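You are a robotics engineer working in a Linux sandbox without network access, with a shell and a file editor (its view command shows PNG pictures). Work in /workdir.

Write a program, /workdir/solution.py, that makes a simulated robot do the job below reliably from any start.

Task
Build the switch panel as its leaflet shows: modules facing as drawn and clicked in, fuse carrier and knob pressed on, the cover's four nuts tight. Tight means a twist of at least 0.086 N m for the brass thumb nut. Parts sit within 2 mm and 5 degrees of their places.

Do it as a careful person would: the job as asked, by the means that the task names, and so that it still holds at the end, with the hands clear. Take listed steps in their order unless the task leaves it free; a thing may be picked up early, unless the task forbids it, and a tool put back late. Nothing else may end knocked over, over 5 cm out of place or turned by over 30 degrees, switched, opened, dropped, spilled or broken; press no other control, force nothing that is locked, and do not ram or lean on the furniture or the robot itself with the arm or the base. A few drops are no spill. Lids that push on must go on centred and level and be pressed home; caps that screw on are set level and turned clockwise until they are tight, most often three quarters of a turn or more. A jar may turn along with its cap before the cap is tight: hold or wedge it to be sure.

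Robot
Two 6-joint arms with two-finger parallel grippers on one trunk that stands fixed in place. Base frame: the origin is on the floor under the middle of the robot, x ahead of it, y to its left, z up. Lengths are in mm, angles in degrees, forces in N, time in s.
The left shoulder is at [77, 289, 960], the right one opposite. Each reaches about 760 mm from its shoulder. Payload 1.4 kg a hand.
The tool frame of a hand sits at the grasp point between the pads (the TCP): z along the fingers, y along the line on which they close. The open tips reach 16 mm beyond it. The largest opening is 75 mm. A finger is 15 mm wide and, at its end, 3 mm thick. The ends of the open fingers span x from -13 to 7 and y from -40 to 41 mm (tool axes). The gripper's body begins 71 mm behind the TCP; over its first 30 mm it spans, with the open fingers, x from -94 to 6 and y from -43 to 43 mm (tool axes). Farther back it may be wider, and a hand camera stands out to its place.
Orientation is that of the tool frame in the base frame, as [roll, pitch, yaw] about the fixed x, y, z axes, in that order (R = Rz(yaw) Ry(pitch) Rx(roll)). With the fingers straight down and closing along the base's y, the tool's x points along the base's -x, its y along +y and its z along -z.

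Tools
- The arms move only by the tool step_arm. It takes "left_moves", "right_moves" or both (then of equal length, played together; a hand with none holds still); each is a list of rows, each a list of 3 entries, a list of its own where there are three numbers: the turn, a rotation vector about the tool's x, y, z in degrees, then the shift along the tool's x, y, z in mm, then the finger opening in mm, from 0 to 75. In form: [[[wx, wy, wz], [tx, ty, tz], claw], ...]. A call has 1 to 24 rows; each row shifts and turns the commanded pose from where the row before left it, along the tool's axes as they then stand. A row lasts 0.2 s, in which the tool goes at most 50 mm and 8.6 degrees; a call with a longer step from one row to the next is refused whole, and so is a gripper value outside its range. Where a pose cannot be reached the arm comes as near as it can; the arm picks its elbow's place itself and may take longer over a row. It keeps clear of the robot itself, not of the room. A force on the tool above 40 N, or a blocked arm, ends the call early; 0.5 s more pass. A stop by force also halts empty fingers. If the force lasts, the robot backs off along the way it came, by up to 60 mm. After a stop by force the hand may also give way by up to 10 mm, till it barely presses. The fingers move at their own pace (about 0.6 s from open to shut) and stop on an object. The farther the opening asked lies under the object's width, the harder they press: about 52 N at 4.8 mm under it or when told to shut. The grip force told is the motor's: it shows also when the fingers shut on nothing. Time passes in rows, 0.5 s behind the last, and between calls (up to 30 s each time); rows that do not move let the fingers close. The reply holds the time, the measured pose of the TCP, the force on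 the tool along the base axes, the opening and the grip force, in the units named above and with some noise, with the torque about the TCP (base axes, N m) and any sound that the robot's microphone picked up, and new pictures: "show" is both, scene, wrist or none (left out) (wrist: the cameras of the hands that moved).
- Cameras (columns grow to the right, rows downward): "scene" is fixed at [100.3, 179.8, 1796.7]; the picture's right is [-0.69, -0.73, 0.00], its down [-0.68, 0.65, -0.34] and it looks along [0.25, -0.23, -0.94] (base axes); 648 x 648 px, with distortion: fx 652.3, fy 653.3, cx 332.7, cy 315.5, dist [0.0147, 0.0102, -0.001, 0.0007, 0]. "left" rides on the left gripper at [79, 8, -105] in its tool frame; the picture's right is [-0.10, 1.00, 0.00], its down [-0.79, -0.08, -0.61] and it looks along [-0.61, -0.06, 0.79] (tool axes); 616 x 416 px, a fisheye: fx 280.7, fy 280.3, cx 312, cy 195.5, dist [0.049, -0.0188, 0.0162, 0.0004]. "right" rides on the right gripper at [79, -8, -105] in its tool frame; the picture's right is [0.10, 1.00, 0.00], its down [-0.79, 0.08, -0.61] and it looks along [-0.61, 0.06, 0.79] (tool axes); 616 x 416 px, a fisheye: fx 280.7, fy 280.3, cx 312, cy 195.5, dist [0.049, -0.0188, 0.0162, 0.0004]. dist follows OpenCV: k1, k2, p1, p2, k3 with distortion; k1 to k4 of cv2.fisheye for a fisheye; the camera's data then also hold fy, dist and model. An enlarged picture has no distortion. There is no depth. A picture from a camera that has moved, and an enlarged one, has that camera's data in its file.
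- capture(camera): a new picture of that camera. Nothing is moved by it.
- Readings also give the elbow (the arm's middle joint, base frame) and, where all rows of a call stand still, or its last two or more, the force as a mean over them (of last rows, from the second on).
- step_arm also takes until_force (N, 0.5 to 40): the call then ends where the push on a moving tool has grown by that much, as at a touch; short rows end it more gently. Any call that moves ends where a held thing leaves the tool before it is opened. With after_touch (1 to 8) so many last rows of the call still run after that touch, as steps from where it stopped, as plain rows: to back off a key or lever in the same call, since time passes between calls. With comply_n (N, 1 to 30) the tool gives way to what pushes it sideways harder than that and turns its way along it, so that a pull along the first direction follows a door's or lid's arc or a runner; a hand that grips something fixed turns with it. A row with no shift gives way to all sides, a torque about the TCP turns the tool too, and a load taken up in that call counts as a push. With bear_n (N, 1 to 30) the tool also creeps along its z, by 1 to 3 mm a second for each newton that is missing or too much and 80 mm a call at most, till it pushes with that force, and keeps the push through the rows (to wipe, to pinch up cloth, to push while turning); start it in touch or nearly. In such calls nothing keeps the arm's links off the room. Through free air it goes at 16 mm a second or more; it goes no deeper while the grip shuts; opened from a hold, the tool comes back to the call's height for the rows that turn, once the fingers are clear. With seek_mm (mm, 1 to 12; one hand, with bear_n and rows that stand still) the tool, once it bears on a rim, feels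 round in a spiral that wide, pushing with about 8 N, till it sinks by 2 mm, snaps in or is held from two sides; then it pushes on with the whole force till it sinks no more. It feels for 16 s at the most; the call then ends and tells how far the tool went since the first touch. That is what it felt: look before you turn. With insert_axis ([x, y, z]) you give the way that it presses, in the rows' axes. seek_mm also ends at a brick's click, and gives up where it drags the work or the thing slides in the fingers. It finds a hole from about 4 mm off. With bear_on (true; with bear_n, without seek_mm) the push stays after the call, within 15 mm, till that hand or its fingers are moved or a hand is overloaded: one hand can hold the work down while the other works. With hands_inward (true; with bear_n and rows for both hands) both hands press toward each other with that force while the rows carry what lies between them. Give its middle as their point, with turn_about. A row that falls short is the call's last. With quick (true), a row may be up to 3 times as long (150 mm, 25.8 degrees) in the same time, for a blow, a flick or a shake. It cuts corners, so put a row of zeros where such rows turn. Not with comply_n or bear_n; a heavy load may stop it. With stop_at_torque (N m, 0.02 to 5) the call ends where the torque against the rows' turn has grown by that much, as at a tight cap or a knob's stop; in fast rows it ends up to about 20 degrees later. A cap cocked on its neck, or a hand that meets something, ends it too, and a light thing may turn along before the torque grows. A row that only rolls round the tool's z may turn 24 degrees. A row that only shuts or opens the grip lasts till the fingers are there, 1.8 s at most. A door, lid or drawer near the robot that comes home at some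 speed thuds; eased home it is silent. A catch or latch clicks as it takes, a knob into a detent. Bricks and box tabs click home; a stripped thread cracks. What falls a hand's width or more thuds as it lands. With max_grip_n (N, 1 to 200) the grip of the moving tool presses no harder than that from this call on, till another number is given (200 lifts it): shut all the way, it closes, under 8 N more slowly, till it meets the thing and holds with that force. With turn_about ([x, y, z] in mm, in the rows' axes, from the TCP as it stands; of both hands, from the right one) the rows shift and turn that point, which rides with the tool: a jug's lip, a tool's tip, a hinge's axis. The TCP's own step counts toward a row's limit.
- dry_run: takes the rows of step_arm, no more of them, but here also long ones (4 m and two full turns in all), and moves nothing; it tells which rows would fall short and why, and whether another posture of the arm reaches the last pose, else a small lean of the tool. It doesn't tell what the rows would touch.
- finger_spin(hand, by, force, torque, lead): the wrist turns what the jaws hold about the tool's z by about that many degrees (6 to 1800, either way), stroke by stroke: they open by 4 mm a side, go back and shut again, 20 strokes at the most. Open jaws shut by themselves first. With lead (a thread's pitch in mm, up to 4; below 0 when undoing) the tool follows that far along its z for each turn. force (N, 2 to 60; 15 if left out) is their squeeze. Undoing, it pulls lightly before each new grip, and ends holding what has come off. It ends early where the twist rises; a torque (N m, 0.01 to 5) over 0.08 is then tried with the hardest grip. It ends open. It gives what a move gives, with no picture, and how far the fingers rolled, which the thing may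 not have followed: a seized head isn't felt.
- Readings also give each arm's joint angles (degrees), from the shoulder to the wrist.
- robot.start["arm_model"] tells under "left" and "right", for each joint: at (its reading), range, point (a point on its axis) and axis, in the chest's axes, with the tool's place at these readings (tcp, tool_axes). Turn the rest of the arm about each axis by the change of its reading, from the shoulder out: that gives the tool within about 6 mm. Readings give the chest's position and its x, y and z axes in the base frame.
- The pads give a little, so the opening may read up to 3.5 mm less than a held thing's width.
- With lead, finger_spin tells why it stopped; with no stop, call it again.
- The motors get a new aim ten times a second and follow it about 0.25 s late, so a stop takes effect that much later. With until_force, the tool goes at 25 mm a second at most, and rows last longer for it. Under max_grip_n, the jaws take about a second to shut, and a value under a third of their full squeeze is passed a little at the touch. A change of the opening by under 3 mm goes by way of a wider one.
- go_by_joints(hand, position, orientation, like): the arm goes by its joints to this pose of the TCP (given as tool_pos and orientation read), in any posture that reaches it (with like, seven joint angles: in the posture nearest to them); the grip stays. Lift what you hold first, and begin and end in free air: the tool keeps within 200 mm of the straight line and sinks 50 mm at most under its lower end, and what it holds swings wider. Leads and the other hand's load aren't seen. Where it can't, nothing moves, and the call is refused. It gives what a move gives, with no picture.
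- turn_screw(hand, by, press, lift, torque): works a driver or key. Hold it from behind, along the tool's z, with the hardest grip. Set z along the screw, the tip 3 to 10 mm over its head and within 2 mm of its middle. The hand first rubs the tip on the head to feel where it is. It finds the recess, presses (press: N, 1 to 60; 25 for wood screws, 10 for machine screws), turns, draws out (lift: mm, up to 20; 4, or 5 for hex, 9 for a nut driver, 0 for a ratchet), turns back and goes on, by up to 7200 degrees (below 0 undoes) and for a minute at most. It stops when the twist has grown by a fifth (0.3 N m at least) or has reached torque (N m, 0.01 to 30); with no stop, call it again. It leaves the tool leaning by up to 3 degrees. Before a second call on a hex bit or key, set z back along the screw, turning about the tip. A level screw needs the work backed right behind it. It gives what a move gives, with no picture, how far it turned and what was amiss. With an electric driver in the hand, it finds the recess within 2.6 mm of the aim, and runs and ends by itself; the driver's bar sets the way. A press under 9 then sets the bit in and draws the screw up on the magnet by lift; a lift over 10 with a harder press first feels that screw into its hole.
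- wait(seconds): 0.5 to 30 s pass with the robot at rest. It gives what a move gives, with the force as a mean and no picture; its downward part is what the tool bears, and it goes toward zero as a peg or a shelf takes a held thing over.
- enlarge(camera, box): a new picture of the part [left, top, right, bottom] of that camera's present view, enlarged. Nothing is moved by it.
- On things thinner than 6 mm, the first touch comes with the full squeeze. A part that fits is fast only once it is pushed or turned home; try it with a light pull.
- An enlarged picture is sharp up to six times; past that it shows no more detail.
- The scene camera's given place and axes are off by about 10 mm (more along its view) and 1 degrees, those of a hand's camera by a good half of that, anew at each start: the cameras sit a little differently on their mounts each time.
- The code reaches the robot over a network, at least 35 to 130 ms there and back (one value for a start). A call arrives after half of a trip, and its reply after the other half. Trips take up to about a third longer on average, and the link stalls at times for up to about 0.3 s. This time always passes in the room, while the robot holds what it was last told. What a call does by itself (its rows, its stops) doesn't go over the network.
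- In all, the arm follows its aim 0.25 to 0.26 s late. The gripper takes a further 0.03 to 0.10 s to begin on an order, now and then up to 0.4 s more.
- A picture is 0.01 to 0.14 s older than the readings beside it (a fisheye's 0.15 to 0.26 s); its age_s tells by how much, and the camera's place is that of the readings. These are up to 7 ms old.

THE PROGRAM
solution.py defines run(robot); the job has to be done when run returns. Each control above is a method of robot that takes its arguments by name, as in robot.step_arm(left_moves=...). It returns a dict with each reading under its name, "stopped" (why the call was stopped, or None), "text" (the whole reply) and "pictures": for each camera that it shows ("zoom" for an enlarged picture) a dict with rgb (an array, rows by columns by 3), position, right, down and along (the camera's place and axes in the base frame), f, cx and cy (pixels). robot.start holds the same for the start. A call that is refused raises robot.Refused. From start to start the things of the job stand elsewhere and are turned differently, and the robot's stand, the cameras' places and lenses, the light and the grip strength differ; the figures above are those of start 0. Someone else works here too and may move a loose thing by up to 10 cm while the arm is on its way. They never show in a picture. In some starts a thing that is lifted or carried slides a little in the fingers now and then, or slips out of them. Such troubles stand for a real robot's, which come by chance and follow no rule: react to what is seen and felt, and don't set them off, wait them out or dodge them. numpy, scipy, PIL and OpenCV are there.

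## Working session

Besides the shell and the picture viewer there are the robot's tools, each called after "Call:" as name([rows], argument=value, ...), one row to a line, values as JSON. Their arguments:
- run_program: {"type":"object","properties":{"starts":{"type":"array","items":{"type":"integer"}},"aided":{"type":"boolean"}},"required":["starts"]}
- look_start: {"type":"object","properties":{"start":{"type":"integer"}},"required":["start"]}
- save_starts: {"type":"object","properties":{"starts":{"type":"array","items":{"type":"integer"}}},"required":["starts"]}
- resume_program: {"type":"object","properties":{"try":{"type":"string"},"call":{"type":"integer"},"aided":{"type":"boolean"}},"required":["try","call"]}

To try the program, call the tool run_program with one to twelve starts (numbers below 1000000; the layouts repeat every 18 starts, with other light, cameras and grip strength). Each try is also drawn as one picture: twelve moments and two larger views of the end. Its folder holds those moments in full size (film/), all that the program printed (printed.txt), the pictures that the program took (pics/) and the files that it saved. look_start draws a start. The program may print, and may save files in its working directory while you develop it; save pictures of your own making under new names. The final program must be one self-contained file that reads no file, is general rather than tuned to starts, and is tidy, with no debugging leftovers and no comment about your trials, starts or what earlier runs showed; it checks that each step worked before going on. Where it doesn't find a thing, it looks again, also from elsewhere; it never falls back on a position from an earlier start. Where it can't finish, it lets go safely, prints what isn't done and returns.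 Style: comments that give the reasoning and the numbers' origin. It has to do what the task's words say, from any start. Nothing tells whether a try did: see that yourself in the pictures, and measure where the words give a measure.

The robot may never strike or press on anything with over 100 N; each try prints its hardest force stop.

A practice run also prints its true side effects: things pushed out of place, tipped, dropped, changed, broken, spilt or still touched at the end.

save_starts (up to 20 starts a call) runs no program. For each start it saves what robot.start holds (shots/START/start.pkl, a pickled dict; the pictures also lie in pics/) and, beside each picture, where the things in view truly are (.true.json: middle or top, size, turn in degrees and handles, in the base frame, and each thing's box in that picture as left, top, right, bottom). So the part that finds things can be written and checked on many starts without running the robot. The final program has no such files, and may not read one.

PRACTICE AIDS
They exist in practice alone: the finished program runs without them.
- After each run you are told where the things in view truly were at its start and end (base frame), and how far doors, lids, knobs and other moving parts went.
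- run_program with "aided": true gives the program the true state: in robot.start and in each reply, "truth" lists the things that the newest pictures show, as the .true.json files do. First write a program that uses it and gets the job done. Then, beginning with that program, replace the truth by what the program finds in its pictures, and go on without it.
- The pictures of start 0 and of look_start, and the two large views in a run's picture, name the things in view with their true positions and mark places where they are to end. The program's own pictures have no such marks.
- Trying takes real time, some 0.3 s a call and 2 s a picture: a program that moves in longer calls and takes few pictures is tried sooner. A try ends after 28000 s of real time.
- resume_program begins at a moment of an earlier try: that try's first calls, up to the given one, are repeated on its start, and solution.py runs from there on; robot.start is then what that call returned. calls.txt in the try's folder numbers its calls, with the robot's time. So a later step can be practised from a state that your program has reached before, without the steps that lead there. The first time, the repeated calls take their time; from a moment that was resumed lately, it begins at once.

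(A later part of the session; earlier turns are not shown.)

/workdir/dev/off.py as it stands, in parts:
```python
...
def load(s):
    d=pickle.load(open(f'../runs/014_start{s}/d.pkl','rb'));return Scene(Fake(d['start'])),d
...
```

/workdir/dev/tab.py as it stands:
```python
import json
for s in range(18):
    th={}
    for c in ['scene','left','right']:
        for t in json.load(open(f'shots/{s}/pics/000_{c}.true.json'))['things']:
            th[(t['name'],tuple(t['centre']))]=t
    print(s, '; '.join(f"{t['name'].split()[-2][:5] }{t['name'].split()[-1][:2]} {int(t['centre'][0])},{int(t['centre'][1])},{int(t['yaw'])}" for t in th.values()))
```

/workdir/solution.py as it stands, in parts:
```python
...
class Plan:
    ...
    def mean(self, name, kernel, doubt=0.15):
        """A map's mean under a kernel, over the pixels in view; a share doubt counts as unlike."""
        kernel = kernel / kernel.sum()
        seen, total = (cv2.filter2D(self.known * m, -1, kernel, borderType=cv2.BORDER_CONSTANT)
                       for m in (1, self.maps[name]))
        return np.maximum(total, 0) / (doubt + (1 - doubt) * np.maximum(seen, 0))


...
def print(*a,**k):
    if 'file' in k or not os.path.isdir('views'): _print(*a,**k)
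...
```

Call:
run_program(starts=[97,220], aided=true)

```text
start 97: the program ran to its end; ended at 761 s after 346 calls; force stops 0; side effects: none; picture: runs/046_start97/film.png
truly, at the start (base frame, mm): yellow switch panel base middle [530.0, 24.0, 770.0], turned -91.0 degrees; brown cover plate middle [621.0, 373.0, 754.0], turned -1.0 degrees; grey fuse base middle [633.0, -330.0, 755.0], turned 177.0 degrees; red pilot lamp module middle [392.0, -192.0, 756.0], turned -89.0 degrees; rocker switch middle [492.0, -348.0, 758.0], turned -179.0 degrees; rocker switch middle [698.0, -231.0, 758.0], turned -30.0 degrees; rocker switch middle [576.0, -218.0, 758.0], turned 163.0 degrees; rocker switch middle [582.0, -404.0, 758.0], turned 180.0 degrees; dimmer module middle [493.0, -167.0, 760.0], turned 90.0 degrees; black usb module middle [390.0, -55.0, 755.0], turned 177.0 degrees; three-pin socket module middle [426.0, -413.0, 755.0], turned 55.0 degrees; three-pin socket module middle [510.0, -268.0, 755.0], turned -139.0 degrees; three-pin socket module middle [701.0, -392.0, 755.0], turned 99.0 degrees; blue fuse carrier middle [691.0, -296.0, 751.0], turned -97.0 degrees; black dimmer knob middle [419.0, -328.0, 747.0], turned 58.0 degrees; brass thumb nut middle [383.0, 48.0, 747.0], turned 48.0 degrees
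truly, at the end (base frame, mm): yellow switch panel base middle [530.0, 24.0, 770.0], turned -91.0 degrees; brown cover plate middle [621.0, 373.0, 754.0], turned -1.0 degrees; grey fuse base middle [633.0, -330.0, 755.0], turned 177.0 degrees; red pilot lamp module middle [392.0, -192.0, 756.0], turned -89.0 degrees; rocker switch middle [492.0, -348.0, 758.0], turned -179.0 degrees; rocker switch middle [698.0, -231.0, 758.0], turned -30.0 degrees; rocker switch middle [576.0, -218.0, 758.0], turned 163.0 degrees; rocker switch middle [582.0, -404.0, 758.0], turned 180.0 degrees; dimmer module middle [493.0, -167.0, 760.0], turned 90.0 degrees; black usb module middle [390.0, -55.0, 755.0], turned 177.0 degrees; three-pin socket module middle [426.0, -413.0, 755.0], turned 55.0 degrees; three-pin socket module middle [510.0, -268.0, 755.0], turned -139.0 degrees; three-pin socket module middle [701.0, -392.0, 755.0], turned 99.0 degrees; blue fuse carrier middle [691.0, -296.0, 751.0], turned -97.0 degrees; black dimmer knob middle [419.0, -328.0, 747.0], turned 58.0 degrees; brass thumb nut middle [383.0, 48.0, 747.0], turned 48.0 degrees

start 220: the program ran to its end; ended at 713 s after 334 calls; force stops 1, the hardest at 40 N; side effects: none; picture: runs/046_start220/film.png
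truly, at the start (base frame, mm): yellow switch panel base middle [529.0, 35.0, 770.0], turned -92.0 degrees; brown cover plate middle [582.0, 362.0, 754.0], turned 2.0 degrees; grey fuse base middle [761.0, -255.0, 755.0], turned -64.0 degrees; red pilot lamp module middle [533.0, -167.0, 756.0], turned 169.0 degrees; rocker switch middle [498.0, -436.0, 758.0], turned -86.0 degrees; rocker switch middle [743.0, -438.0, 758.0], turned -50.0 degrees; rocker switch middle [419.0, -274.0, 758.0], turned -95.0 degrees; rocker switch middle [628.0, -363.0, 758.0], turned 68.0 degrees; dimmer module middle [496.0, -272.0, 760.0], turned 44.0 degrees; black usb module middle [668.0, -233.0, 755.0], turned 72.0 degrees; three-pin socket module middle [406.0, -208.0, 755.0], turned -2.0 degrees; three-pin socket module middle [386.0, -404.0, 755.0], turned 81.0 degrees; three-pin socket module middle [744.0, -332.0, 755.0], turned -102.0 degrees; blue fuse carrier middle [553.0, -376.0, 751.0], turned -36.0 degrees; black dimmer knob middle [604.0, -186.0, 747.0], turned -137.0 degrees; brass thumb nut middle [487.0, 230.0, 747.0], turned 160.0 degrees
truly, at the end (base frame, mm): yellow switch panel base middle [529.0, 35.0, 770.0], turned -92.0 degrees; brown cover plate middle [582.0, 362.0, 754.0], turned 2.0 degrees; grey fuse base middle [761.0, -255.0, 755.0], turned -64.0 degrees; red pilot lamp module middle [533.0, -167.0, 756.0], turned 169.0 degrees; rocker switch middle [498.0, -436.0, 758.0], turned -86.0 degrees; rocker switch middle [743.0, -438.0, 758.0], turned -50.0 degrees; rocker switch middle [419.0, -274.0, 758.0], turned -95.0 degrees; rocker switch middle [628.0, -363.0, 758.0], turned 68.0 degrees; dimmer module middle [496.0, -272.0, 760.0],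 turned 44.0 degrees; black usb module middle [668.0, -233.0, 755.0], turned 72.0 degrees; three-pin socket module middle [406.0, -208.0, 755.0], turned -2.0 degrees; three-pin socket module middle [386.0, -404.0, 755.0], turned 81.0 degrees; three-pin socket module middle [744.0, -332.0, 755.0], turned -102.0 degrees; blue fuse carrier middle [553.0, -376.0, 751.0], turned -36.0 degrees; black dimmer knob middle [604.0, -186.0, 747.0], turned -137.0 degrees; brass thumb nut middle [487.0, 230.0, 747.0], turned 160.0 degrees
```

```bash
cd /workdir/dev; cp final_044.py ../solution.py; cat ../runs/046_*/log.txt 2>/dev/null | grep -E "TROUBLE|OUT" | cut -c1-110 | head -8; python3 - <<'EOF'
import pickle,glob,numpy as np
np.set_printoptions(precision=1,suppress=True,linewidth=200)
O=[];L=[]
for f in sorted(glob.glob('/workdir/runs/046_*/res.pkl')):
    o,l=pickle.load(open(f,'rb'));O+=o;L+=l
for k in range(4):
    for m in (0,1):
        r=np.array([x[3] for x in O if x[1]==k and x[2]==m])
        if not len(r): continue
        lat=np.linalg.norm(r[...,:2],axis=2)
        print(k,m,len(r),'lat',np.sqrt((lat**2).mean(0)),'z',np.sqrt((r[...,2]**2).mean(0)),'lift',np.array([x[2] for x in L if x[0]==k and x[1]==m]).round())
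EOF
```

```text
[  43 c41 p0] OUT OF STEP [-0.03 -1.51  3.71 -2.42  0.09 -0.22] time: 83.9
[  43 c41 p0] TROUBLE 0 the right arm fell short
[ 163 c174 p0] OUT OF STEP [ 0.48 -2.58  5.24 -3.31 -0.29 -0.26] time: 373.6
[ 163 c174 p0] TROUBLE 0 the left arm fell short
[ 165 c178 p0] TROUBLE 0 the left arm was stopped: stopped in row 2 (left hand): the force on the tool passed 
[  45 c41 p0] OUT OF STEP [-0.28  1.51 -3.9   2.33 -0.17 -0.1 ] time: 85.0
[  45 c41 p0] TROUBLE 0 the right arm fell short
0 0 7 lat [2.7 1.7 1.6 1.5 1.1 1.5] z [6.8 5.6 3.3 3.7 2.4 3.7] lift [ 4.  2.  1.  1. -3. -1.  1.]
0 1 5 lat [2.2 1.8 1.2 1.  0.9 1.2] z [5.6 4.2 2.9 2.8 2.  2.2] lift [ 4.  3. -0. 13. -1.]
1 0 8 lat [2.5 1.3 1.1 1.  1.2 1.4] z [6.3 3.2 3.9 2.9 2.  2.4] lift [ 2. -1. -0.  1.  0. -4. -3. -5.]
1 1 8 lat [2.8 1.  1.3 0.8 1.5 0.8] z [6.5 2.6 4.2 1.3 3.6 2. ] lift [ 1. -3.  3. -4. -4.  0. -1. -1.]
2 0 8 lat [2.  0.9 1.1 0.6 0.9 0.7] z [4.7 2.3 1.  1.5 1.6 2.6] lift [ 1.  2.  1.  1. -1. -6. -1. -2.]
2 1 8 lat [1.8 1.3 1.2 1.  1.2 0.9] z [4.7 2.3 2.7 2.5 2.4 2. ] lift [-2.  2.  1.  1. -3.  1.  1.  4.]
3 0 8 lat [0.9 1.  0.9 0.8 1.2 0.9] z [1.7 1.7 2.5 2.3 2.7 2.7] lift [ 1. -0.  1.  4.  3.  3. -1.  0.]
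3 1 8 lat [1.1 0.8 0.7 0.8 0.8 0.9] z [2.  2.4 1.7 2.1 1.7 2.1] lift [-0. -1.  0.  6. -2.  2. -2. -2.]
```

```bash
cd /workdir/dev; sed -i '/globals().get("MORE"/d' src/e_scene.py; python3 build.py final; python3 lint.py; diff final_044.py ../solution.py | grep '^[<>]' | cut -c1-135; rm -rf src_047; cp -r src src_047; cp ../solution.py final_047.py
```

```text
final 2546 lines
unused const SAG
undefined []
lines 2546 >120 0 >130 0 >140 0
>         if opening > 0 and self.pinches:
>             raise Trouble(f"the {self.side} hand's fingers met something")
> 
>     @property
>     def pinches(self):
>         """Whether the fingers are shut, or stopped by something; free ones come within 1.5 mm of what is asked."""
>         return self.claw == 0 or self.width > self.claw + 3
<             self.follow([goal - left * run for left in (1, 1, 0.7, 0.42, 0.22, 0.09, 0.02, 0, 0)])
>             # A joint that the arm's weight helps along needs little lead, and that much more to be drawn back.
>             more = way * np.maximum(FRICTION - np.where(way > 0, self.lag[1], -self.lag[-1]), 0)
>             self.follow([goal - run - more] * 2 + [goal - left * run for left in (0.7, 0.42, 0.22, 0.09, 0.02, 0, 0)])
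>     def lift(self, height):
>         """Raise the empty hand. Friction can hold an outstretched arm back by 2 cm; it is then aimed farther."""
>         self.slide((0, 0, height))
>         if self.short[2] < -5:
>             self.play([self.aim + self.goal - self.q] * 3)
> 
<         """The same against something that resists. Sideways the arm gives by 3 mm a newton, so the aim
>         """Slide against something that resists. Sideways the arm gives by 3 mm a newton, so the aim
<         hand.slide((0, 0, 38 if thing.fallen else 30))
>         hand.lift(38 if thing.fallen else 30)
<             hand.slide((0, 0, 27))
>             hand.lift(27)
<             hand.slide((0, 0, 45))
>             hand.lift(45)
<                 hand.slide((0, 0, 24))
>                 hand.lift(24)
<             if self.scene.held(hand) is None and hand.claw == 0:
>             if self.scene.held(hand) is None and hand.pinches:
<                 if any(self.scene.held(hand) for hand in self.scene.hands):
>                 if any(self.scene.held(hand) or hand.pinches for hand in self.scene.hands):
```

Call:
run_program(starts=[223,224,225,226,227,228,229,230,231,232,233,234])

```text
start 223: the program ran to its end; ended at 1587 s after 1142 calls; force stops 0; side effects: none; picture: runs/047_start223/film.png
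truly, at the start (base frame, mm): yellow switch panel base middle [530.0, 24.0, 770.0], turned -91.0 degrees; brown cover plate middle [621.0, 373.0, 754.0], turned -1.0 degrees; grey fuse base middle [633.0, -330.0, 755.0], turned 177.0 degrees; red pilot lamp module middle [392.0, -192.0, 756.0], turned -89.0 degrees; rocker switch middle [492.0, -348.0, 758.0], turned -179.0 degrees; rocker switch middle [698.0, -231.0, 758.0], turned -30.0 degrees; rocker switch middle [576.0, -218.0, 758.0], turned 163.0 degrees; rocker switch middle [582.0, -404.0, 758.0], turned 180.0 degrees; dimmer module middle [493.0, -167.0, 760.0], turned 90.0 degrees; black usb module middle [390.0, -55.0, 755.0], turned 177.0 degrees; three-pin socket module middle [426.0, -413.0, 755.0], turned 55.0 degrees; three-pin socket module middle [510.0, -268.0, 755.0], turned -139.0 degrees; three-pin socket module middle [701.0, -392.0, 755.0], turned 99.0 degrees; blue fuse carrier middle [691.0, -296.0, 751.0], turned -97.0 degrees; black dimmer knob middle [419.0, -328.0, 747.0], turned 58.0 degrees; brass thumb nut middle [383.0, 48.0, 747.0], turned 48.0 degrees
truly, at the end (base frame, mm): yellow switch panel base middle [542.0, 38.0, 770.0], turned -90.0 degrees; brown cover plate middle [542.0, 31.0, 790.0], turned -90.0 degrees; grey fuse base middle [578.0, 110.0, 783.0], turned -90.0 degrees; red pilot lamp module middle [579.0, 87.0, 785.0], turned -89.0 degrees; rocker switch middle [579.0, 65.0, 786.0], turned -89.0 degrees; rocker switch middle [579.0, -3.0, 786.0], turned -90.0 degrees; rocker switch middle [579.0, 42.0, 786.0], turned -90.0 degrees; rocker switch middle [579.0, 20.0, 786.0], turned -89.0 degrees; dimmer module middle [579.0, -37.0, 788.0], turned -90.0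 degrees; black usb module middle [505.0, 98.0, 783.0], turned -90.0 degrees; three-pin socket module middle [505.0, 8.0, 783.0], turned -90.0 degrees; three-pin socket module middle [505.0, 53.0, 783.0], turned -90.0 degrees; three-pin socket module middle [505.0, -37.0, 783.0], turned -90.0 degrees; blue fuse carrier middle [691.0, -296.0, 751.0], turned -97.0 degrees; black dimmer knob middle [419.0, -328.0, 747.0], turned 58.0 degrees; brass thumb nut middle [383.0, 48.0, 747.0], turned 48.0 degrees
Trouble: the right arm was stopped: stopped in row 9 (right hand): the held thing left the tool; the commanded pose is now the measured one
Trouble: the cover is not where it should be
Trouble: a pose is out of the right arm's reach
Trouble: a pose is out of the right arm's reach
Trouble: a pose is out of the right arm's reach
Trouble: a pose is out of the right arm's reach
Trouble: a pose is out of the right arm's reach
Trouble: a pose is out of the right arm's reach
Trouble: a pose is out of the right arm's reach
Not fitted: cover, nut, nut, nut, nut, knob, carrier

start 224: the program ran to its end; ended at 3394 s after 2288 calls; force stops 0; side effects: none; picture: runs/047_start224/film.png
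truly, at the start (base frame, mm): yellow switch panel base middle [532.0, 40.0, 770.0], turned -92.0 degrees; brown cover plate middle [558.0, 365.0, 754.0], turned 1.0 degrees; grey fuse base middle [640.0, -210.0, 755.0], turned 88.0 degrees; red pilot lamp module middle [407.0, -419.0, 756.0], turned -82.0 degrees; rocker switch middle [458.0, -162.0, 758.0], turned -153.0 degrees; rocker switch middle [595.0, -390.0, 758.0], turned 140.0 degrees; rocker switch middle [554.0, -320.0, 758.0], turned -81.0 degrees; rocker switch middle [575.0, -263.0, 758.0], turned 15.0 degrees; dimmer module middle [398.0, -109.0, 760.0], turned -96.0 degrees; black usb module middle [391.0, -278.0, 755.0], turned -155.0 degrees; three-pin socket module middle [400.0, -39.0, 755.0], turned 178.0 degrees; three-pin socket module middle [476.0, -369.0, 755.0], turned 153.0 degrees; three-pin socket module middle [485.0, -257.0, 755.0], turned -3.0 degrees; blue fuse carrier middle [748.0, -369.0, 751.0], turned 64.0 degrees; black dimmer knob middle [741.0, -268.0, 747.0], turned -108.0 degrees; brass thumb nut middle [510.0, 217.0, 747.0], turned 140.0 degrees
truly, at the end (base frame, mm): yellow switch panel base middle [530.0, 42.0, 770.0], turned -92.0 degrees; brown cover plate middle [529.0, 35.0, 790.0], turned -92.0 degrees; grey fuse base middle [568.0, 112.0, 783.0], turned 88.0 degrees; red pilot lamp module middle [568.0, 90.0, 785.0], turned -91.0 degrees; rocker switch middle [567.0, 67.0, 786.0], turned -92.0 degrees; rocker switch middle [565.0, 0.0, 786.0], turned -92.0 degrees; rocker switch middle [567.0, 45.0, 786.0], turned -92.0 degrees; rocker switch middle [566.0, 22.0, 786.0], turned -92.0 degrees; dimmer module middle [564.0, -34.0, 788.0], turned -92.0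 degrees; black usb module middle [495.0, 104.0, 783.0], turned -92.0 degrees; three-pin socket module middle [493.0, 59.0, 783.0], turned -92.0 degrees; three-pin socket module middle [490.0, -31.0, 783.0], turned -92.0 degrees; three-pin socket module middle [492.0, 14.0, 783.0], turned -92.0 degrees; blue fuse carrier middle [568.0, 112.0, 800.0], turned 87.0 degrees; black dimmer knob middle [564.0, -34.0, 806.0], turned -140.0 degrees; brass thumb nut middle [459.0, -82.0, 799.0], turned 127.0 degrees
Trouble: the rocker is not where it should be
Trouble: the right arm fell short
The panel is built.

start 225: the program ran to its end; ended at 2593 s after 1803 calls; force stops 0; side effects: none; picture: runs/047_start225/film.png
truly, at the start (base frame, mm): yellow switch panel base middle [383.0, -6.0, 770.0], turned -87.0 degrees; brown cover plate middle [403.0, 315.0, 754.0], turned -5.0 degrees; grey fuse base middle [548.0, -478.0, 755.0], turned -81.0 degrees; red pilot lamp module middle [364.0, -196.0, 756.0], turned -82.0 degrees; rocker switch middle [367.0, -284.0, 758.0], turned 95.0 degrees; rocker switch middle [457.0, -347.0, 758.0], turned 101.0 degrees; rocker switch middle [568.0, -387.0, 758.0], turned 120.0 degrees; rocker switch middle [442.0, -200.0, 758.0], turned -68.0 degrees; dimmer module middle [490.0, -413.0, 760.0], turned -43.0 degrees; black usb module middle [277.0, -293.0, 755.0], turned -107.0 degrees; three-pin socket module middle [441.0, -286.0, 755.0], turned -59.0 degrees; three-pin socket module middle [348.0, -406.0, 755.0], turned -122.0 degrees; three-pin socket module middle [553.0, -289.0, 755.0], turned 10.0 degrees; blue fuse carrier middle [243.0, -171.0, 751.0], turned 144.0 degrees; black dimmer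 knob middle [287.0, -446.0, 747.0], turned -9.0 degrees; brass thumb nut middle [259.0, 76.0, 747.0], turned -16.0 degrees
truly, at the end (base frame, mm): yellow switch panel base middle [382.0, -5.0, 770.0], turned -88.0 degrees; brown cover plate middle [382.0, -12.0, 790.0], turned -87.0 degrees; grey fuse base middle [416.0, 68.0, 783.0], turned -89.0 degrees; red pilot lamp module middle [417.0, 46.0, 784.0], turned -88.0 degrees; rocker switch middle [419.0, 1.0, 786.0], turned -88.0 degrees; rocker switch middle [418.0, 23.0, 786.0], turned -88.0 degrees; rocker switch middle [421.0, -44.0, 786.0], turned -88.0 degrees; rocker switch middle [420.0, -22.0, 786.0], turned -88.0 degrees; dimmer module middle [422.0, -78.0, 788.0], turned -88.0 degrees; black usb module middle [343.0, 54.0, 783.0], turned -88.0 degrees; three-pin socket module middle [346.0, -36.0, 783.0], turned -88.0 degrees; three-pin socket module middle [345.0, 9.0, 783.0], turned -88.0 degrees; three-pin socket module middle [348.0, -81.0, 783.0], turned -88.0 degrees; blue fuse carrier middle [416.0, 68.0, 800.0], turned -87.0 degrees; black dimmer knob middle [422.0, -78.0, 806.0], turned 91.0 degrees; brass thumb nut middle [444.0, 110.0, 799.0], turned 71.0 degrees
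Trouble: the lamp is not where it should be
The panel is built.

start 226: the program ran to its end; ended at 3542 s after 2415 calls; force stops 0; side effects: none; picture: runs/047_start226/film.png
truly, at the start (base frame, mm): yellow switch panel base middle [488.0, 42.0, 770.0], turned -90.0 degrees; brown cover plate middle [522.0, 356.0, 754.0], turned -2.0 degrees; grey fuse base middle [431.0, -430.0, 755.0], turned -62.0 degrees; red pilot lamp module middle [438.0, -314.0, 756.0], turned -81.0 degrees; rocker switch middle [516.0, -266.0, 758.0], turned 120.0 degrees; rocker switch middle [501.0, -332.0, 758.0], turned -148.0 degrees; rocker switch middle [607.0, -329.0, 758.0], turned 156.0 degrees; rocker switch middle [700.0, -339.0, 758.0], turned 117.0 degrees; dimmer module middle [464.0, -175.0, 760.0], turned -58.0 degrees; black usb module middle [361.0, -286.0, 755.0], turned -52.0 degrees; three-pin socket module middle [369.0, -177.0, 755.0], turned 100.0 degrees; three-pin socket module middle [338.0, -416.0, 755.0], turned 52.0 degrees; three-pin socket module middle [543.0, -150.0, 755.0], turned 91.0 degrees; blue fuse carrier middle [428.0, -374.0, 751.0], turned 128.0 degrees; brass thumb nut middle [328.0, 49.0, 747.0], turned 145.0 degrees; brass thumb nut middle [500.0, 225.0, 747.0], turned 39.0 degrees
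truly, at the end (base frame, mm): yellow switch panel base middle [487.0, 43.0, 770.0], turned -90.0 degrees; brown cover plate middle [487.0, 35.0, 790.0], turned -90.0 degrees; grey fuse base middle [523.0, 115.0, 783.0], turned 90.0 degrees; red pilot lamp module middle [523.0, 92.0, 784.0], turned -90.0 degrees; rocker switch middle [524.0, 47.0, 786.0], turned -90.0 degrees; rocker switch middle [524.0, 70.0, 786.0], turned -90.0 degrees; rocker switch middle [524.0, 25.0, 786.0], turned -90.0 degrees; rocker switch middle [524.0, 2.0, 786.0], turned -89.0 degrees; dimmer module middle [524.0, -32.0, 788.0], turned -90.0 degrees; black usb module middle [449.0, 103.0, 783.0], turned -90.0 degrees; three-pin socket module middle [450.0, 58.0, 783.0], turned -89.0 degrees; three-pin socket module middle [450.0, -32.0, 783.0], turned -90.0 degrees; three-pin socket module middle [450.0, 13.0, 783.0], turned -90.0 degrees; blue fuse carrier middle [522.0, 115.0, 800.0], turned 91.0 degrees; black dimmer knob middle [524.0, -32.0, 806.0], turned 118.0 degrees; brass thumb nut middle [553.0, -83.0, 799.0], turned 72.0 degrees
Trouble: the right arm fell short
Trouble: the rocker is not where it should be
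Trouble: the left arm fell short
The panel is built.

start 227: the program ran to its end; ended at 2725 s after 1784 calls; force stops 0; side effects: none; picture: runs/047_start227/film.png
truly, at the start (base frame, mm): yellow switch panel base middle [427.0, 40.0, 770.0], turned -86.0 degrees; brown cover plate middle [462.0, 369.0, 754.0], turned -4.0 degrees; grey fuse base middle [476.0, -229.0, 755.0], turned -105.0 degrees; red pilot lamp module middle [299.0, -389.0, 756.0], turned -22.0 degrees; rocker switch middle [295.0, -288.0, 758.0], turned -35.0 degrees; rocker switch middle [628.0, -259.0, 758.0], turned -176.0 degrees; rocker switch middle [403.0, -425.0, 758.0], turned -105.0 degrees; rocker switch middle [637.0, -360.0, 758.0], turned -81.0 degrees; dimmer module middle [283.0, -12.0, 760.0], turned -98.0 degrees; black usb module middle [369.0, -349.0, 755.0], turned -11.0 degrees; three-pin socket module middle [330.0, -197.0, 755.0], turned -163.0 degrees; three-pin socket module middle [447.0, -169.0, 755.0], turned 93.0 degrees; three-pin socket module middle [558.0, -267.0, 755.0], turned 173.0 degrees; blue fuse carrier middle [591.0, -411.0, 751.0], turned -33.0 degrees; black dimmer knob middle [522.0, -340.0, 747.0], turned 72.0 degrees; brass thumb nut middle [385.0, 244.0, 747.0], turned -173.0 degrees
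truly, at the end (base frame, mm): yellow switch panel base middle [426.0, 40.0, 770.0], turned -86.0 degrees; brown cover plate middle [427.0, 33.0, 790.0], turned -86.0 degrees; grey fuse base middle [458.0, 114.0, 783.0], turned -86.0 degrees; red pilot lamp module middle [460.0, 92.0, 784.0], turned -86.0 degrees; rocker switch middle [463.0, 47.0, 786.0], turned -87.0 degrees; rocker switch middle [465.0, 25.0, 786.0], turned -86.0 degrees; rocker switch middle [461.0, 70.0, 786.0], turned -86.0 degrees; rocker switch middle [466.0, 2.0, 786.0], turned -86.0 degrees; dimmer module middle [468.0, -31.0, 788.0], turned -86.0 degrees; black usb module middle [385.0, 98.0, 783.0], turned -86.0 degrees; three-pin socket module middle [388.0, 53.0, 783.0], turned -86.0 degrees; three-pin socket module middle [392.0, 8.0, 783.0], turned -86.0 degrees; three-pin socket module middle [395.0, -37.0, 783.0], turned -86.0 degrees; blue fuse carrier middle [458.0, 114.0, 800.0], turned 94.0 degrees; black dimmer knob middle [468.0, -31.0, 806.0], turned -47.0 degrees; brass thumb nut middle [353.0, 147.0, 799.0], turned -167.0 degrees
Trouble: the right arm was stopped: stopped in row 21 (right hand): the held thing left the tool; the commanded pose is now the measured one
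The panel is built.

start 228: the program ran to its end; ended at 3516 s after 2448 calls; force stops 0; side effects: none; picture: runs/047_start228/film.png
truly, at the start (base frame, mm): yellow switch panel base middle [470.0, 37.0, 770.0], turned -90.0 degrees; brown cover plate middle [524.0, 373.0, 754.0], turned -4.0 degrees; grey fuse base middle [381.0, -432.0, 755.0], turned 83.0 degrees; red pilot lamp module middle [422.0, -140.0, 756.0], turned 73.0 degrees; rocker switch middle [628.0, -359.0, 758.0], turned -73.0 degrees; rocker switch middle [670.0, -214.0, 758.0], turned 71.0 degrees; rocker switch middle [538.0, -209.0, 758.0], turned 83.0 degrees; rocker switch middle [556.0, -411.0, 758.0], turned -90.0 degrees; dimmer module middle [332.0, -92.0, 760.0], turned -12.0 degrees; black usb module middle [361.0, -360.0, 755.0], turned 29.0 degrees; three-pin socket module middle [398.0, -216.0, 755.0], turned 66.0 degrees; three-pin socket module middle [334.0, -9.0, 755.0], turned 40.0 degrees; three-pin socket module middle [509.0, -334.0, 755.0], turned -20.0 degrees; blue fuse carrier middle [468.0, -191.0, 751.0], turned -14.0 degrees; black dimmer knob middle [548.0, -139.0, 747.0], turned -42.0 degrees; brass thumb nut middle [360.0, 188.0, 747.0], turned 119.0 degrees
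truly, at the end (base frame, mm): yellow switch panel base middle [447.0, 38.0, 770.0], turned -88.0 degrees; brown cover plate middle [447.0, 32.0, 790.0], turned -88.0 degrees; grey fuse base middle [481.0, 111.0, 783.0], turned 92.0 degrees; red pilot lamp module middle [482.0, 88.0, 785.0], turned 92.0 degrees; rocker switch middle [484.0, 43.0, 786.0], turned -88.0 degrees; rocker switch middle [485.0, -1.0, 786.0], turned -88.0 degrees; rocker switch middle [485.0, 21.0, 786.0], turned -88.0 degrees; rocker switch middle [483.0, 66.0, 786.0], turned -89.0 degrees; dimmer module middle [486.0, -35.0, 788.0], turned -88.0 degrees; black usb module middle [408.0, 97.0, 783.0], turned -88.0 degrees; three-pin socket module middle [411.0, 7.0, 783.0], turned -88.0 degrees; three-pin socket module middle [413.0, -38.0, 783.0], turned -88.0 degrees; three-pin socket module middle [409.0, 52.0, 783.0], turned -89.0 degrees; blue fuse carrier middle [481.0, 111.0, 800.0], turned 89.0 degrees; black dimmer knob middle [486.0, -35.0, 806.0], turned -112.0 degrees; brass thumb nut middle [385.0, -90.0, 799.0], turned -179.0 degrees
Trouble: the right arm fell short
Trouble: the left arm was stopped: stopped in row 9 (left hand): the held thing left the tool; the commanded pose is now the measured one
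The panel is built.

start 229: the program ran to its end; ended at 2627 s after 1800 calls; force stops 0; side effects: none; picture: runs/047_start229/film.png
truly, at the start (base frame, mm): yellow switch panel base middle [379.0, 17.0, 770.0], turned -89.0 degrees; brown cover plate middle [432.0, 364.0, 754.0], turned -2.0 degrees; grey fuse base middle [603.0, -264.0, 755.0], turned -173.0 degrees; red pilot lamp module middle [339.0, -420.0, 756.0], turned -118.0 degrees; rocker switch middle [570.0, -394.0, 758.0], turned -83.0 degrees; rocker switch middle [500.0, -324.0, 758.0], turned -86.0 degrees; rocker switch middle [485.0, -234.0, 758.0], turned -157.0 degrees; rocker switch middle [458.0, -367.0, 758.0], turned -101.0 degrees; dimmer module middle [333.0, -181.0, 760.0], turned -100.0 degrees; black usb module middle [275.0, -282.0, 755.0], turned -87.0 degrees; three-pin socket module middle [251.0, -210.0, 755.0], turned -3.0 degrees; three-pin socket module middle [295.0, -347.0, 755.0], turned -10.0 degrees; three-pin socket module middle [249.0, -122.0, 755.0], turned -85.0 degrees; blue fuse carrier middle [396.0, -181.0, 751.0], turned -121.0 degrees; black dimmer knob middle [340.0, -253.0, 747.0], turned -159.0 degrees; brass thumb nut middle [247.0, 39.0, 747.0], turned -12.0 degrees
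truly, at the end (base frame, mm): yellow switch panel base middle [376.0, 18.0, 770.0], turned -90.0 degrees; brown cover plate middle [376.0, 11.0, 790.0], turned -90.0 degrees; grey fuse base middle [413.0, 90.0, 783.0], turned -90.0 degrees; red pilot lamp module middle [413.0, 67.0, 784.0], turned -90.0 degrees; rocker switch middle [413.0, -23.0, 786.0], turned -90.0 degrees; rocker switch middle [413.0, 22.0, 786.0], turned -90.0 degrees; rocker switch middle [413.0, 0.0, 786.0], turned -90.0 degrees; rocker switch middle [413.0, 45.0, 786.0], turned -90.0 degrees; dimmer module middle [413.0, -57.0, 788.0], turned -90.0 degrees; black usb module middle [339.0, 78.0, 783.0], turned -90.0 degrees; three-pin socket module middle [339.0, -12.0, 783.0], turned -90.0 degrees; three-pin socket module middle [339.0, 33.0, 783.0], turned -90.0 degrees; three-pin socket module middle [339.0, -57.0, 783.0], turned -90.0 degrees; blue fuse carrier middle [412.0, 89.0, 800.0], turned -89.0 degrees; black dimmer knob middle [413.0, -57.0, 806.0], turned -173.0 degrees; brass thumb nut middle [442.0, -108.0, 799.0], turned -47.0 degrees
Trouble: the rocker is not where it should be
Trouble: the nut is not where it should be
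The panel is built.

start 230: the program ran to its end; ended at 2995 s after 2019 calls; force stops 0; side effects: none; picture: runs/047_start230/film.png
truly, at the start (base frame, mm): yellow switch panel base middle [446.0, 143.0, 770.0], turned -74.0 degrees; brown cover plate middle [560.0, 463.0, 754.0], turned 1.0 degrees; grey fuse base middle [538.0, -211.0, 755.0], turned 94.0 degrees; red pilot lamp module middle [623.0, -242.0, 756.0], turned 100.0 degrees; rocker switch middle [365.0, -289.0, 758.0], turned -118.0 degrees; rocker switch middle [617.0, -325.0, 758.0], turned 99.0 degrees; rocker switch middle [621.0, -149.0, 758.0], turned 100.0 degrees; rocker switch middle [459.0, -164.0, 758.0], turned 154.0 degrees; dimmer module middle [537.0, -318.0, 760.0], turned -96.0 degrees; black usb module middle [381.0, -168.0, 755.0], turned -93.0 degrees; three-pin socket module middle [453.0, -95.0, 755.0], turned -1.0 degrees; three-pin socket module middle [437.0, -250.0, 755.0], turned -170.0 degrees; three-pin socket module middle [534.0, -126.0, 755.0], turned -102.0 degrees; blue fuse carrier middle [688.0, -287.0, 751.0], turned 96.0 degrees; black dimmer knob middle [424.0, -334.0, 747.0], turned 38.0 degrees; brass thumb nut middle [318.0, 386.0, 747.0], turned -53.0 degrees
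truly, at the end (base frame, mm): yellow switch panel base middle [444.0, 143.0, 770.0], turned -75.0 degrees; brown cover plate middle [446.0, 137.0, 790.0], turned -75.0 degrees; grey fuse base middle [462.0, 222.0, 783.0], turned -75.0 degrees; red pilot lamp module middle [467.0, 201.0, 784.0], turned -75.0 degrees; rocker switch middle [479.0, 157.0, 786.0], turned -75.0 degrees; rocker switch middle [485.0, 135.0, 786.0], turned -75.0 degrees; rocker switch middle [491.0, 114.0, 786.0], turned -75.0 degrees; rocker switch middle [473.0, 179.0, 786.0], turned -75.0 degrees; dimmer module middle [499.0, 81.0, 788.0], turned -75.0 degrees; black usb module middle [393.0, 192.0, 783.0], turned -75.0 degrees; three-pin socket module middle [405.0, 149.0, 783.0], turned -75.0 degrees; three-pin socket module middle [428.0, 62.0, 783.0], turned -75.0 degrees; three-pin socket module middle [416.0, 105.0, 783.0], turned -75.0 degrees; blue fuse carrier middle [461.0, 222.0, 800.0], turned 104.0 degrees; black dimmer knob middle [499.0, 81.0, 806.0], turned 133.0 degrees; brass thumb nut middle [413.0, 5.0, 799.0], turned -173.0 degrees
Trouble: the lamp is not where it should be
The panel is built.

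start 231: the program ran to its end; ended at 3425 s after 2374 calls; force stops 0; side effects: none; picture: runs/047_start231/film.png
truly, at the start (base frame, mm): yellow switch panel base middle [520.0, 37.0, 770.0], turned -90.0 degrees; brown cover plate middle [536.0, 369.0, 754.0], turned -1.0 degrees; grey fuse base middle [540.0, -187.0, 755.0], turned 62.0 degrees; red pilot lamp module middle [649.0, -360.0, 756.0], turned -173.0 degrees; rocker switch middle [744.0, -335.0, 758.0], turned -23.0 degrees; rocker switch middle [642.0, -264.0, 758.0], turned 63.0 degrees; rocker switch middle [407.0, -344.0, 758.0], turned -106.0 degrees; rocker switch middle [575.0, -415.0, 758.0], turned 108.0 degrees; dimmer module middle [386.0, 6.0, 760.0], turned 163.0 degrees; black usb module middle [474.0, -187.0, 755.0], turned -83.0 degrees; three-pin socket module middle [433.0, -276.0, 755.0], turned -16.0 degrees; three-pin socket module middle [457.0, -405.0, 755.0], turned 175.0 degrees; three-pin socket module middle [393.0, -109.0, 755.0], turned 178.0 degrees; blue fuse carrier middle [551.0, -254.0, 751.0], turned 82.0 degrees; black dimmer knob middle [619.0, -158.0, 747.0], turned 94.0 degrees; brass thumb nut middle [434.0, 242.0, 747.0], turned 6.0 degrees
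truly, at the end (base frame, mm): yellow switch panel base middle [516.0, 40.0, 770.0], turned -89.0 degrees; brown cover plate middle [516.0, 34.0, 790.0], turned -89.0 degrees; grey fuse base middle [552.0, 112.0, 783.0], turned -89.0 degrees; red pilot lamp module middle [553.0, 90.0, 785.0], turned -89.0 degrees; rocker switch middle [554.0, 0.0, 786.0], turned -89.0 degrees; rocker switch middle [554.0, 22.0, 786.0], turned -88.0 degrees; rocker switch middle [553.0, 67.0, 786.0], turned -90.0 degrees; rocker switch middle [553.0, 45.0, 786.0], turned -88.0 degrees; dimmer module middle [554.0, -34.0, 788.0], turned -89.0 degrees; black usb module middle [479.0, 100.0, 783.0], turned -89.0 degrees; three-pin socket module middle [480.0, -35.0, 783.0], turned -89.0 degrees; three-pin socket module middle [480.0, 10.0, 783.0], turned -90.0 degrees; three-pin socket module middle [479.0, 55.0, 783.0], turned -89.0 degrees; blue fuse carrier middle [552.0, 112.0, 800.0], turned 91.0 degrees; black dimmer knob middle [554.0, -34.0, 806.0], turned 123.0 degrees; brass thumb nut middle [452.0, -87.0, 799.0], turned -44.0 degrees
Trouble: the dimmer is not where it should be
Trouble: the right hand does not come to rest where it should
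The panel is built.

start 232: the program ran to its end; ended at 2615 s after 1788 calls; force stops 0; side effects: none; picture: runs/047_start232/film.png
truly, at the start (base frame, mm): yellow switch panel base middle [433.0, 7.0, 770.0], turned -92.0 degrees; brown cover plate middle [480.0, 323.0, 754.0], turned 0.0 degrees; grey fuse base middle [313.0, -422.0, 755.0], turned -74.0 degrees; red pilot lamp module middle [307.0, -347.0, 756.0], turned -62.0 degrees; rocker switch middle [481.0, -358.0, 758.0], turned 179.0 degrees; rocker switch middle [382.0, -294.0, 758.0], turned 102.0 degrees; rocker switch middle [464.0, -426.0, 758.0], turned 73.0 degrees; rocker switch middle [537.0, -295.0, 758.0], turned 121.0 degrees; dimmer module middle [402.0, -188.0, 760.0], turned -107.0 degrees; black usb module middle [303.0, -140.0, 755.0], turned 175.0 degrees; three-pin socket module middle [330.0, -229.0, 755.0], turned 11.0 degrees; three-pin socket module middle [543.0, -412.0, 755.0], turned 4.0 degrees; three-pin socket module middle [450.0, -290.0, 755.0], turned -97.0 degrees; blue fuse carrier middle [594.0, -333.0, 751.0], turned -104.0 degrees; black dimmer knob middle [524.0, -213.0, 747.0], turned -59.0 degrees; brass thumb nut middle [296.0, -72.0, 747.0], turned 121.0 degrees
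truly, at the end (base frame, mm): yellow switch panel base middle [430.0, 8.0, 770.0], turned -93.0 degrees; brown cover plate middle [430.0, 1.0, 790.0], turned -92.0 degrees; grey fuse base middle [470.0, 78.0, 783.0], turned 86.0 degrees; red pilot lamp module middle [469.0, 55.0, 785.0], turned 87.0 degrees; rocker switch middle [466.0, -12.0, 786.0], turned -93.0 degrees; rocker switch middle [467.0, 10.0, 786.0], turned -93.0 degrees; rocker switch middle [468.0, 33.0, 786.0], turned -93.0 degrees; rocker switch middle [465.0, -35.0, 786.0], turned -93.0 degrees; dimmer module middle [463.0, -68.0, 788.0], turned -93.0 degrees; black usb module middle [396.0, 70.0, 783.0], turned -93.0 degrees; three-pin socket module middle [392.0, -20.0, 783.0], turned -93.0 degrees; three-pin socket module middle [389.0, -65.0, 783.0], turned -93.0 degrees; three-pin socket module middle [394.0, 25.0, 783.0], turned -93.0 degrees; blue fuse carrier middle [470.0, 78.0, 800.0], turned -95.0 degrees; black dimmer knob middle [463.0, -68.0, 806.0], turned -19.0 degrees; brass thumb nut middle [369.0, 123.0, 799.0], turned -96.0 degrees
Trouble: the socket is not where it should be
The panel is built.

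start 233: the program ran to its end; ended at 3253 s after 2146 calls; force stops 1, the hardest at 46 N; side effects: none; picture: runs/047_start233/film.png
truly, at the start (base frame, mm): yellow switch panel base middle [370.0, 87.0, 770.0], turned -90.0 degrees; brown cover plate middle [393.0, 407.0, 754.0], turned 1.0 degrees; grey fuse base middle [424.0, -208.0, 755.0], turned -10.0 degrees; red pilot lamp module middle [244.0, -24.0, 756.0], turned 127.0 degrees; rocker switch middle [603.0, -348.0, 758.0], turned 106.0 degrees; rocker switch middle [428.0, -363.0, 758.0], turned 64.0 degrees; rocker switch middle [442.0, -103.0, 758.0], turned 46.0 degrees; rocker switch middle [565.0, -166.0, 758.0], turned -76.0 degrees; dimmer module middle [365.0, -217.0, 760.0], turned -84.0 degrees; black usb module middle [251.0, -264.0, 755.0], turned 49.0 degrees; three-pin socket module middle [227.0, 66.0, 755.0], turned -7.0 degrees; three-pin socket module middle [323.0, -134.0, 755.0], turned 29.0 degrees; three-pin socket module middle [487.0, -275.0, 755.0], turned 31.0 degrees; blue fuse carrier middle [553.0, -295.0, 751.0], turned 147.0 degrees; black dimmer knob middle [615.0, -237.0, 747.0], turned -2.0 degrees; brass thumb nut middle [259.0, 216.0, 747.0], turned 5.0 degrees
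truly, at the end (base frame, mm): yellow switch panel base middle [369.0, 87.0, 770.0], turned -91.0 degrees; brown cover plate middle [369.0, 80.0, 790.0], turned -91.0 degrees; grey fuse base middle [407.0, 158.0, 783.0], turned 89.0 degrees; red pilot lamp module middle [407.0, 135.0, 784.0], turned -91.0 degrees; rocker switch middle [406.0, 68.0, 786.0], turned -91.0 degrees; rocker switch middle [407.0, 113.0, 786.0], turned -91.0 degrees; rocker switch middle [406.0, 90.0, 786.0], turned -90.0 degrees; rocker switch middle [406.0, 45.0, 786.0], turned -91.0 degrees; dimmer module middle [405.0, 12.0, 788.0], turned -91.0 degrees; black usb module middle [333.0, 148.0, 783.0], turned -91.0 degrees; three-pin socket module middle [332.0, 58.0, 783.0], turned -91.0 degrees; three-pin socket module middle [333.0, 103.0, 783.0], turned -91.0 degrees; three-pin socket module middle [331.0, 13.0, 783.0], turned -91.0 degrees; blue fuse carrier middle [408.0, 158.0, 800.0], turned 89.0 degrees; black dimmer knob middle [405.0, 12.0, 806.0], turned 123.0 degrees; brass thumb nut middle [437.0, 198.0, 799.0], turned -36.0 degrees
Trouble: the left arm was stopped: stopped in row 9 (left hand): the force on the tool passed its limit at 46 N (the readings are from after the stop); the commanded pose is now the measured one
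Trouble: the right hand does not come to rest where it should
The panel is built.

start 234: the program ran to its end; ended at 2861 s after 1951 calls; force stops 0; side effects: none; picture: runs/047_start234/film.png
truly, at the start (base frame, mm): yellow switch panel base middle [477.0, 38.0, 770.0], turned 89.0 degrees; brown cover plate middle [479.0, 373.0, 754.0], turned 0.0 degrees; grey fuse base middle [690.0, -334.0, 755.0], turned 104.0 degrees; red pilot lamp module middle [471.0, -365.0, 756.0], turned 126.0 degrees; rocker switch middle [544.0, -285.0, 758.0], turned -129.0 degrees; rocker switch middle [555.0, -346.0, 758.0], turned -73.0 degrees; rocker switch middle [327.0, -401.0, 758.0], turned 132.0 degrees; rocker switch middle [542.0, -425.0, 758.0], turned 5.0 degrees; dimmer module middle [385.0, -161.0, 760.0], turned -120.0 degrees; black usb module middle [440.0, -268.0, 755.0], turned -83.0 degrees; three-pin socket module middle [391.0, -337.0, 755.0], turned -3.0 degrees; three-pin socket module middle [455.0, -157.0, 755.0], turned -85.0 degrees; three-pin socket module middle [552.0, -196.0, 755.0], turned 133.0 degrees; blue fuse carrier middle [672.0, -219.0, 751.0], turned -129.0 degrees; black dimmer knob middle [651.0, -399.0, 747.0], turned 45.0 degrees; brass thumb nut middle [359.0, 255.0, 747.0], turned -101.0 degrees
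truly, at the end (base frame, mm): yellow switch panel base middle [475.0, 39.0, 770.0], turned 90.0 degrees; brown cover plate middle [474.0, 47.0, 790.0], turned -90.0 degrees; grey fuse base middle [437.0, -32.0, 783.0], turned 89.0 degrees; red pilot lamp module middle [438.0, -10.0, 784.0], turned 90.0 degrees; rocker switch middle [439.0, 80.0, 786.0], turned 90.0 degrees; rocker switch middle [438.0, 35.0, 786.0], turned 90.0 degrees; rocker switch middle [438.0, 58.0, 786.0], turned 89.0 degrees; rocker switch middle [438.0, 13.0, 786.0], turned 90.0 degrees; dimmer module middle [439.0, 114.0, 788.0], turned 90.0 degrees; black usb module middle [512.0, -21.0, 783.0], turned 90.0 degrees; three-pin socket module middle [512.0, 24.0, 783.0], turned 90.0 degrees; three-pin socket module middle [513.0, 114.0, 783.0], turned 89.0 degrees; three-pin socket module middle [512.0, 69.0, 783.0], turned 89.0 degrees; blue fuse carrier middle [438.0, -32.0, 800.0], turned -90.0 degrees; black dimmer knob middle [439.0, 114.0, 806.0], turned 85.0 degrees; brass thumb nut middle [410.0, 166.0, 799.0], turned -93.0 degrees
The panel is built.
```

```bash
cd /workdir; cmp solution.py dev/final_047.py && echo same; ls; ls runs | tail -15; cat runs/047_start223/printed.txt | tail -40
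```

```text
same
dev
pics
runs
shots
solution.py
start0
045_start97
046_start220
046_start97
047_start223
047_start224
047_start225
047_start226
047_start227
047_start228
047_start229
047_start230
047_start231
047_start232
047_start233
047_start234
Trouble: the right arm was stopped: stopped in row 9 (right hand): the held thing left the tool; the commanded pose is now the measured one
Trouble: the cover is not where it should be
Trouble: a pose is out of the right arm's reach
Trouble: a pose is out of the right arm's reach
Trouble: a pose is out of the right arm's reach
Trouble: a pose is out of the right arm's reach
Trouble: a pose is out of the right arm's reach
Trouble: a pose is out of the right arm's reach
Trouble: a pose is out of the right arm's reach
Not fitted: cover, nut, nut, nut, nut, knob, carrier
```

```bash
cd /workdir; wc -l runs/047_start223/calls.txt; tail -150 runs/047_start223/calls.txt | cut -c1-220
```

```text
1142 runs/047_start223/calls.txt
993 1367.0 s step_arm
994 1367.8 s go_by_joints
995 1368.8 s wait
996 1369.0 s capture
997 1370.1 s wait
998 1370.2 s enlarge
999 1373.0 s step_arm
1000 1375.8 s step_arm
1001 1377.2 s step_arm
1002 1378.4 s step_arm
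1003 1380.8 s step_arm
1004 1381.9 s wait
1005 1382.0 s enlarge
1006 1383.3 s step_arm
1007 1387.1 s step_arm
1008 1387.9 s go_by_joints
1009 1389.0 s wait
1010 1389.1 s enlarge
1011 1392.0 s step_arm
1012 1393.1 s wait
1013 1393.2 s enlarge
1014 1394.6 s step_arm
1015 1395.8 s step_arm
1016 1398.2 s step_arm
1017 1399.3 s wait
1018 1399.4 s enlarge
1019 1404.9 s step_arm
1020 1406.3 s step_arm
1021 1407.1 s go_by_joints
1022 1408.2 s wait
1023 1408.3 s capture
1024 1411.2 s step_arm
1025 1414.0 s step_arm
1026 1416.8 s step_arm
1027 1417.9 s wait
1028 1418.0 s enlarge
1029 1420.9 s step_arm
1030 1422.0 s wait
1031 1422.1 s enlarge
1032 1424.4 s step_arm
1033 1425.5 s wait
1034 1425.6 s enlarge
1035 1426.7 s step_arm
1036 1429.1 s step_arm
1037 1430.3 s step_arm
1038 1431.4 s wait
1039 1431.5 s enlarge
1040 1432.8 s step_arm
1041 1435.6 s step_arm
1042 1436.7 s wait
1043 1436.8 s enlarge
1044 1438.1 s step_arm
1045 1439.3 s step_arm
1046 1440.5 s step_arm
1047 1442.7 s step_arm
1048 1443.9 s step_arm
1049 1445.0 s wait
1050 1445.1 s enlarge
1051 1446.5 s step_arm
1052 1450.1 s step_arm
1053 1450.9 s go_by_joints
1054 1453.7 s step_arm
1055 1454.5 s go_by_joints
1056 1455.6 s wait
1057 1455.7 s capture
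1058 1458.5 s step_arm
1059 1459.5 s wait
1060 1459.6 s capture
1061 1460.8 s step_arm
1062 1462.0 s step_arm
1063 1464.4 s step_arm
1064 1465.5 s wait
1065 1465.6 s capture
1066 1471.9 s step_arm
1067 1476.3 s step_arm
1068 1477.1 s go_by_joints
1069 1478.2 s wait
1070 1478.3 s capture
1071 1481.3 s step_arm
1072 1484.1 s step_arm
1073 1486.9 s step_arm
1074 1488.0 s wait
1075 1488.1 s capture
1076 1491.0 s step_arm
1077 1493.8 s step_arm
1078 1494.9 s wait
1079 1495.0 s capture
1080 1496.3 s step_arm
1081 1497.4 s wait
1082 1497.4 s capture
1083 1498.8 s step_arm
1084 1501.1 s step_arm
1085 1502.4 s step_arm
1086 1503.5 s wait
1087 1503.6 s capture
1088 1506.6 s step_arm
1089 1508.0 s step_arm
1090 1509.3 s step_arm
1091 1510.2 s go_by_joints
1092 1513.2 s step_arm
1093 1514.0 s go_by_joints
1094 1515.1 s wait
1095 1515.2 s capture
1096 1516.4 s wait
1097 1516.5 s enlarge
1098 1517.8 s wait
1099 1517.9 s capture
1100 1520.0 s step_arm
1101 1520.8 s go_by_joints
1102 1521.9 s wait
1103 1522.0 s capture
1104 1524.3 s step_arm
1105 1527.5 s step_arm
1106 1528.3 s go_by_joints
1107 1531.5 s step_arm
1108 1532.3 s go_by_joints
1109 1533.4 s wait
1110 1533.5 s capture
1111 1537.3 s step_arm
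1112 1538.1 s go_by_joints
1113 1541.3 s step_arm
1114 1542.1 s go_by_joints
1115 1543.2 s wait
1116 1543.3 s capture
1117 1547.0 s step_arm
1118 1547.8 s go_by_joints
1119 1551.2 s step_arm
1120 1552.0 s go_by_joints
1121 1553.1 s wait
1122 1553.2 s capture
1123 1557.0 s step_arm
1124 1557.8 s go_by_joints
1125 1561.2 s step_arm
1126 1562.0 s go_by_joints
1127 1563.1 s wait
1128 1563.2 s capture
1129 1566.9 s step_arm
1130 1567.7 s go_by_joints
1131 1570.9 s step_arm
1132 1571.7 s go_by_joints
1133 1572.8 s wait
1134 1572.9 s capture
1135 1576.7 s step_arm
1136 1577.5 s go_by_joints
1137 1580.7 s step_arm
1138 1581.5 s go_by_joints
1139 1582.6 s wait
1140 1582.7 s capture
1141 1586.4 s step_arm
1142 1587.2 s go_by_joints
```

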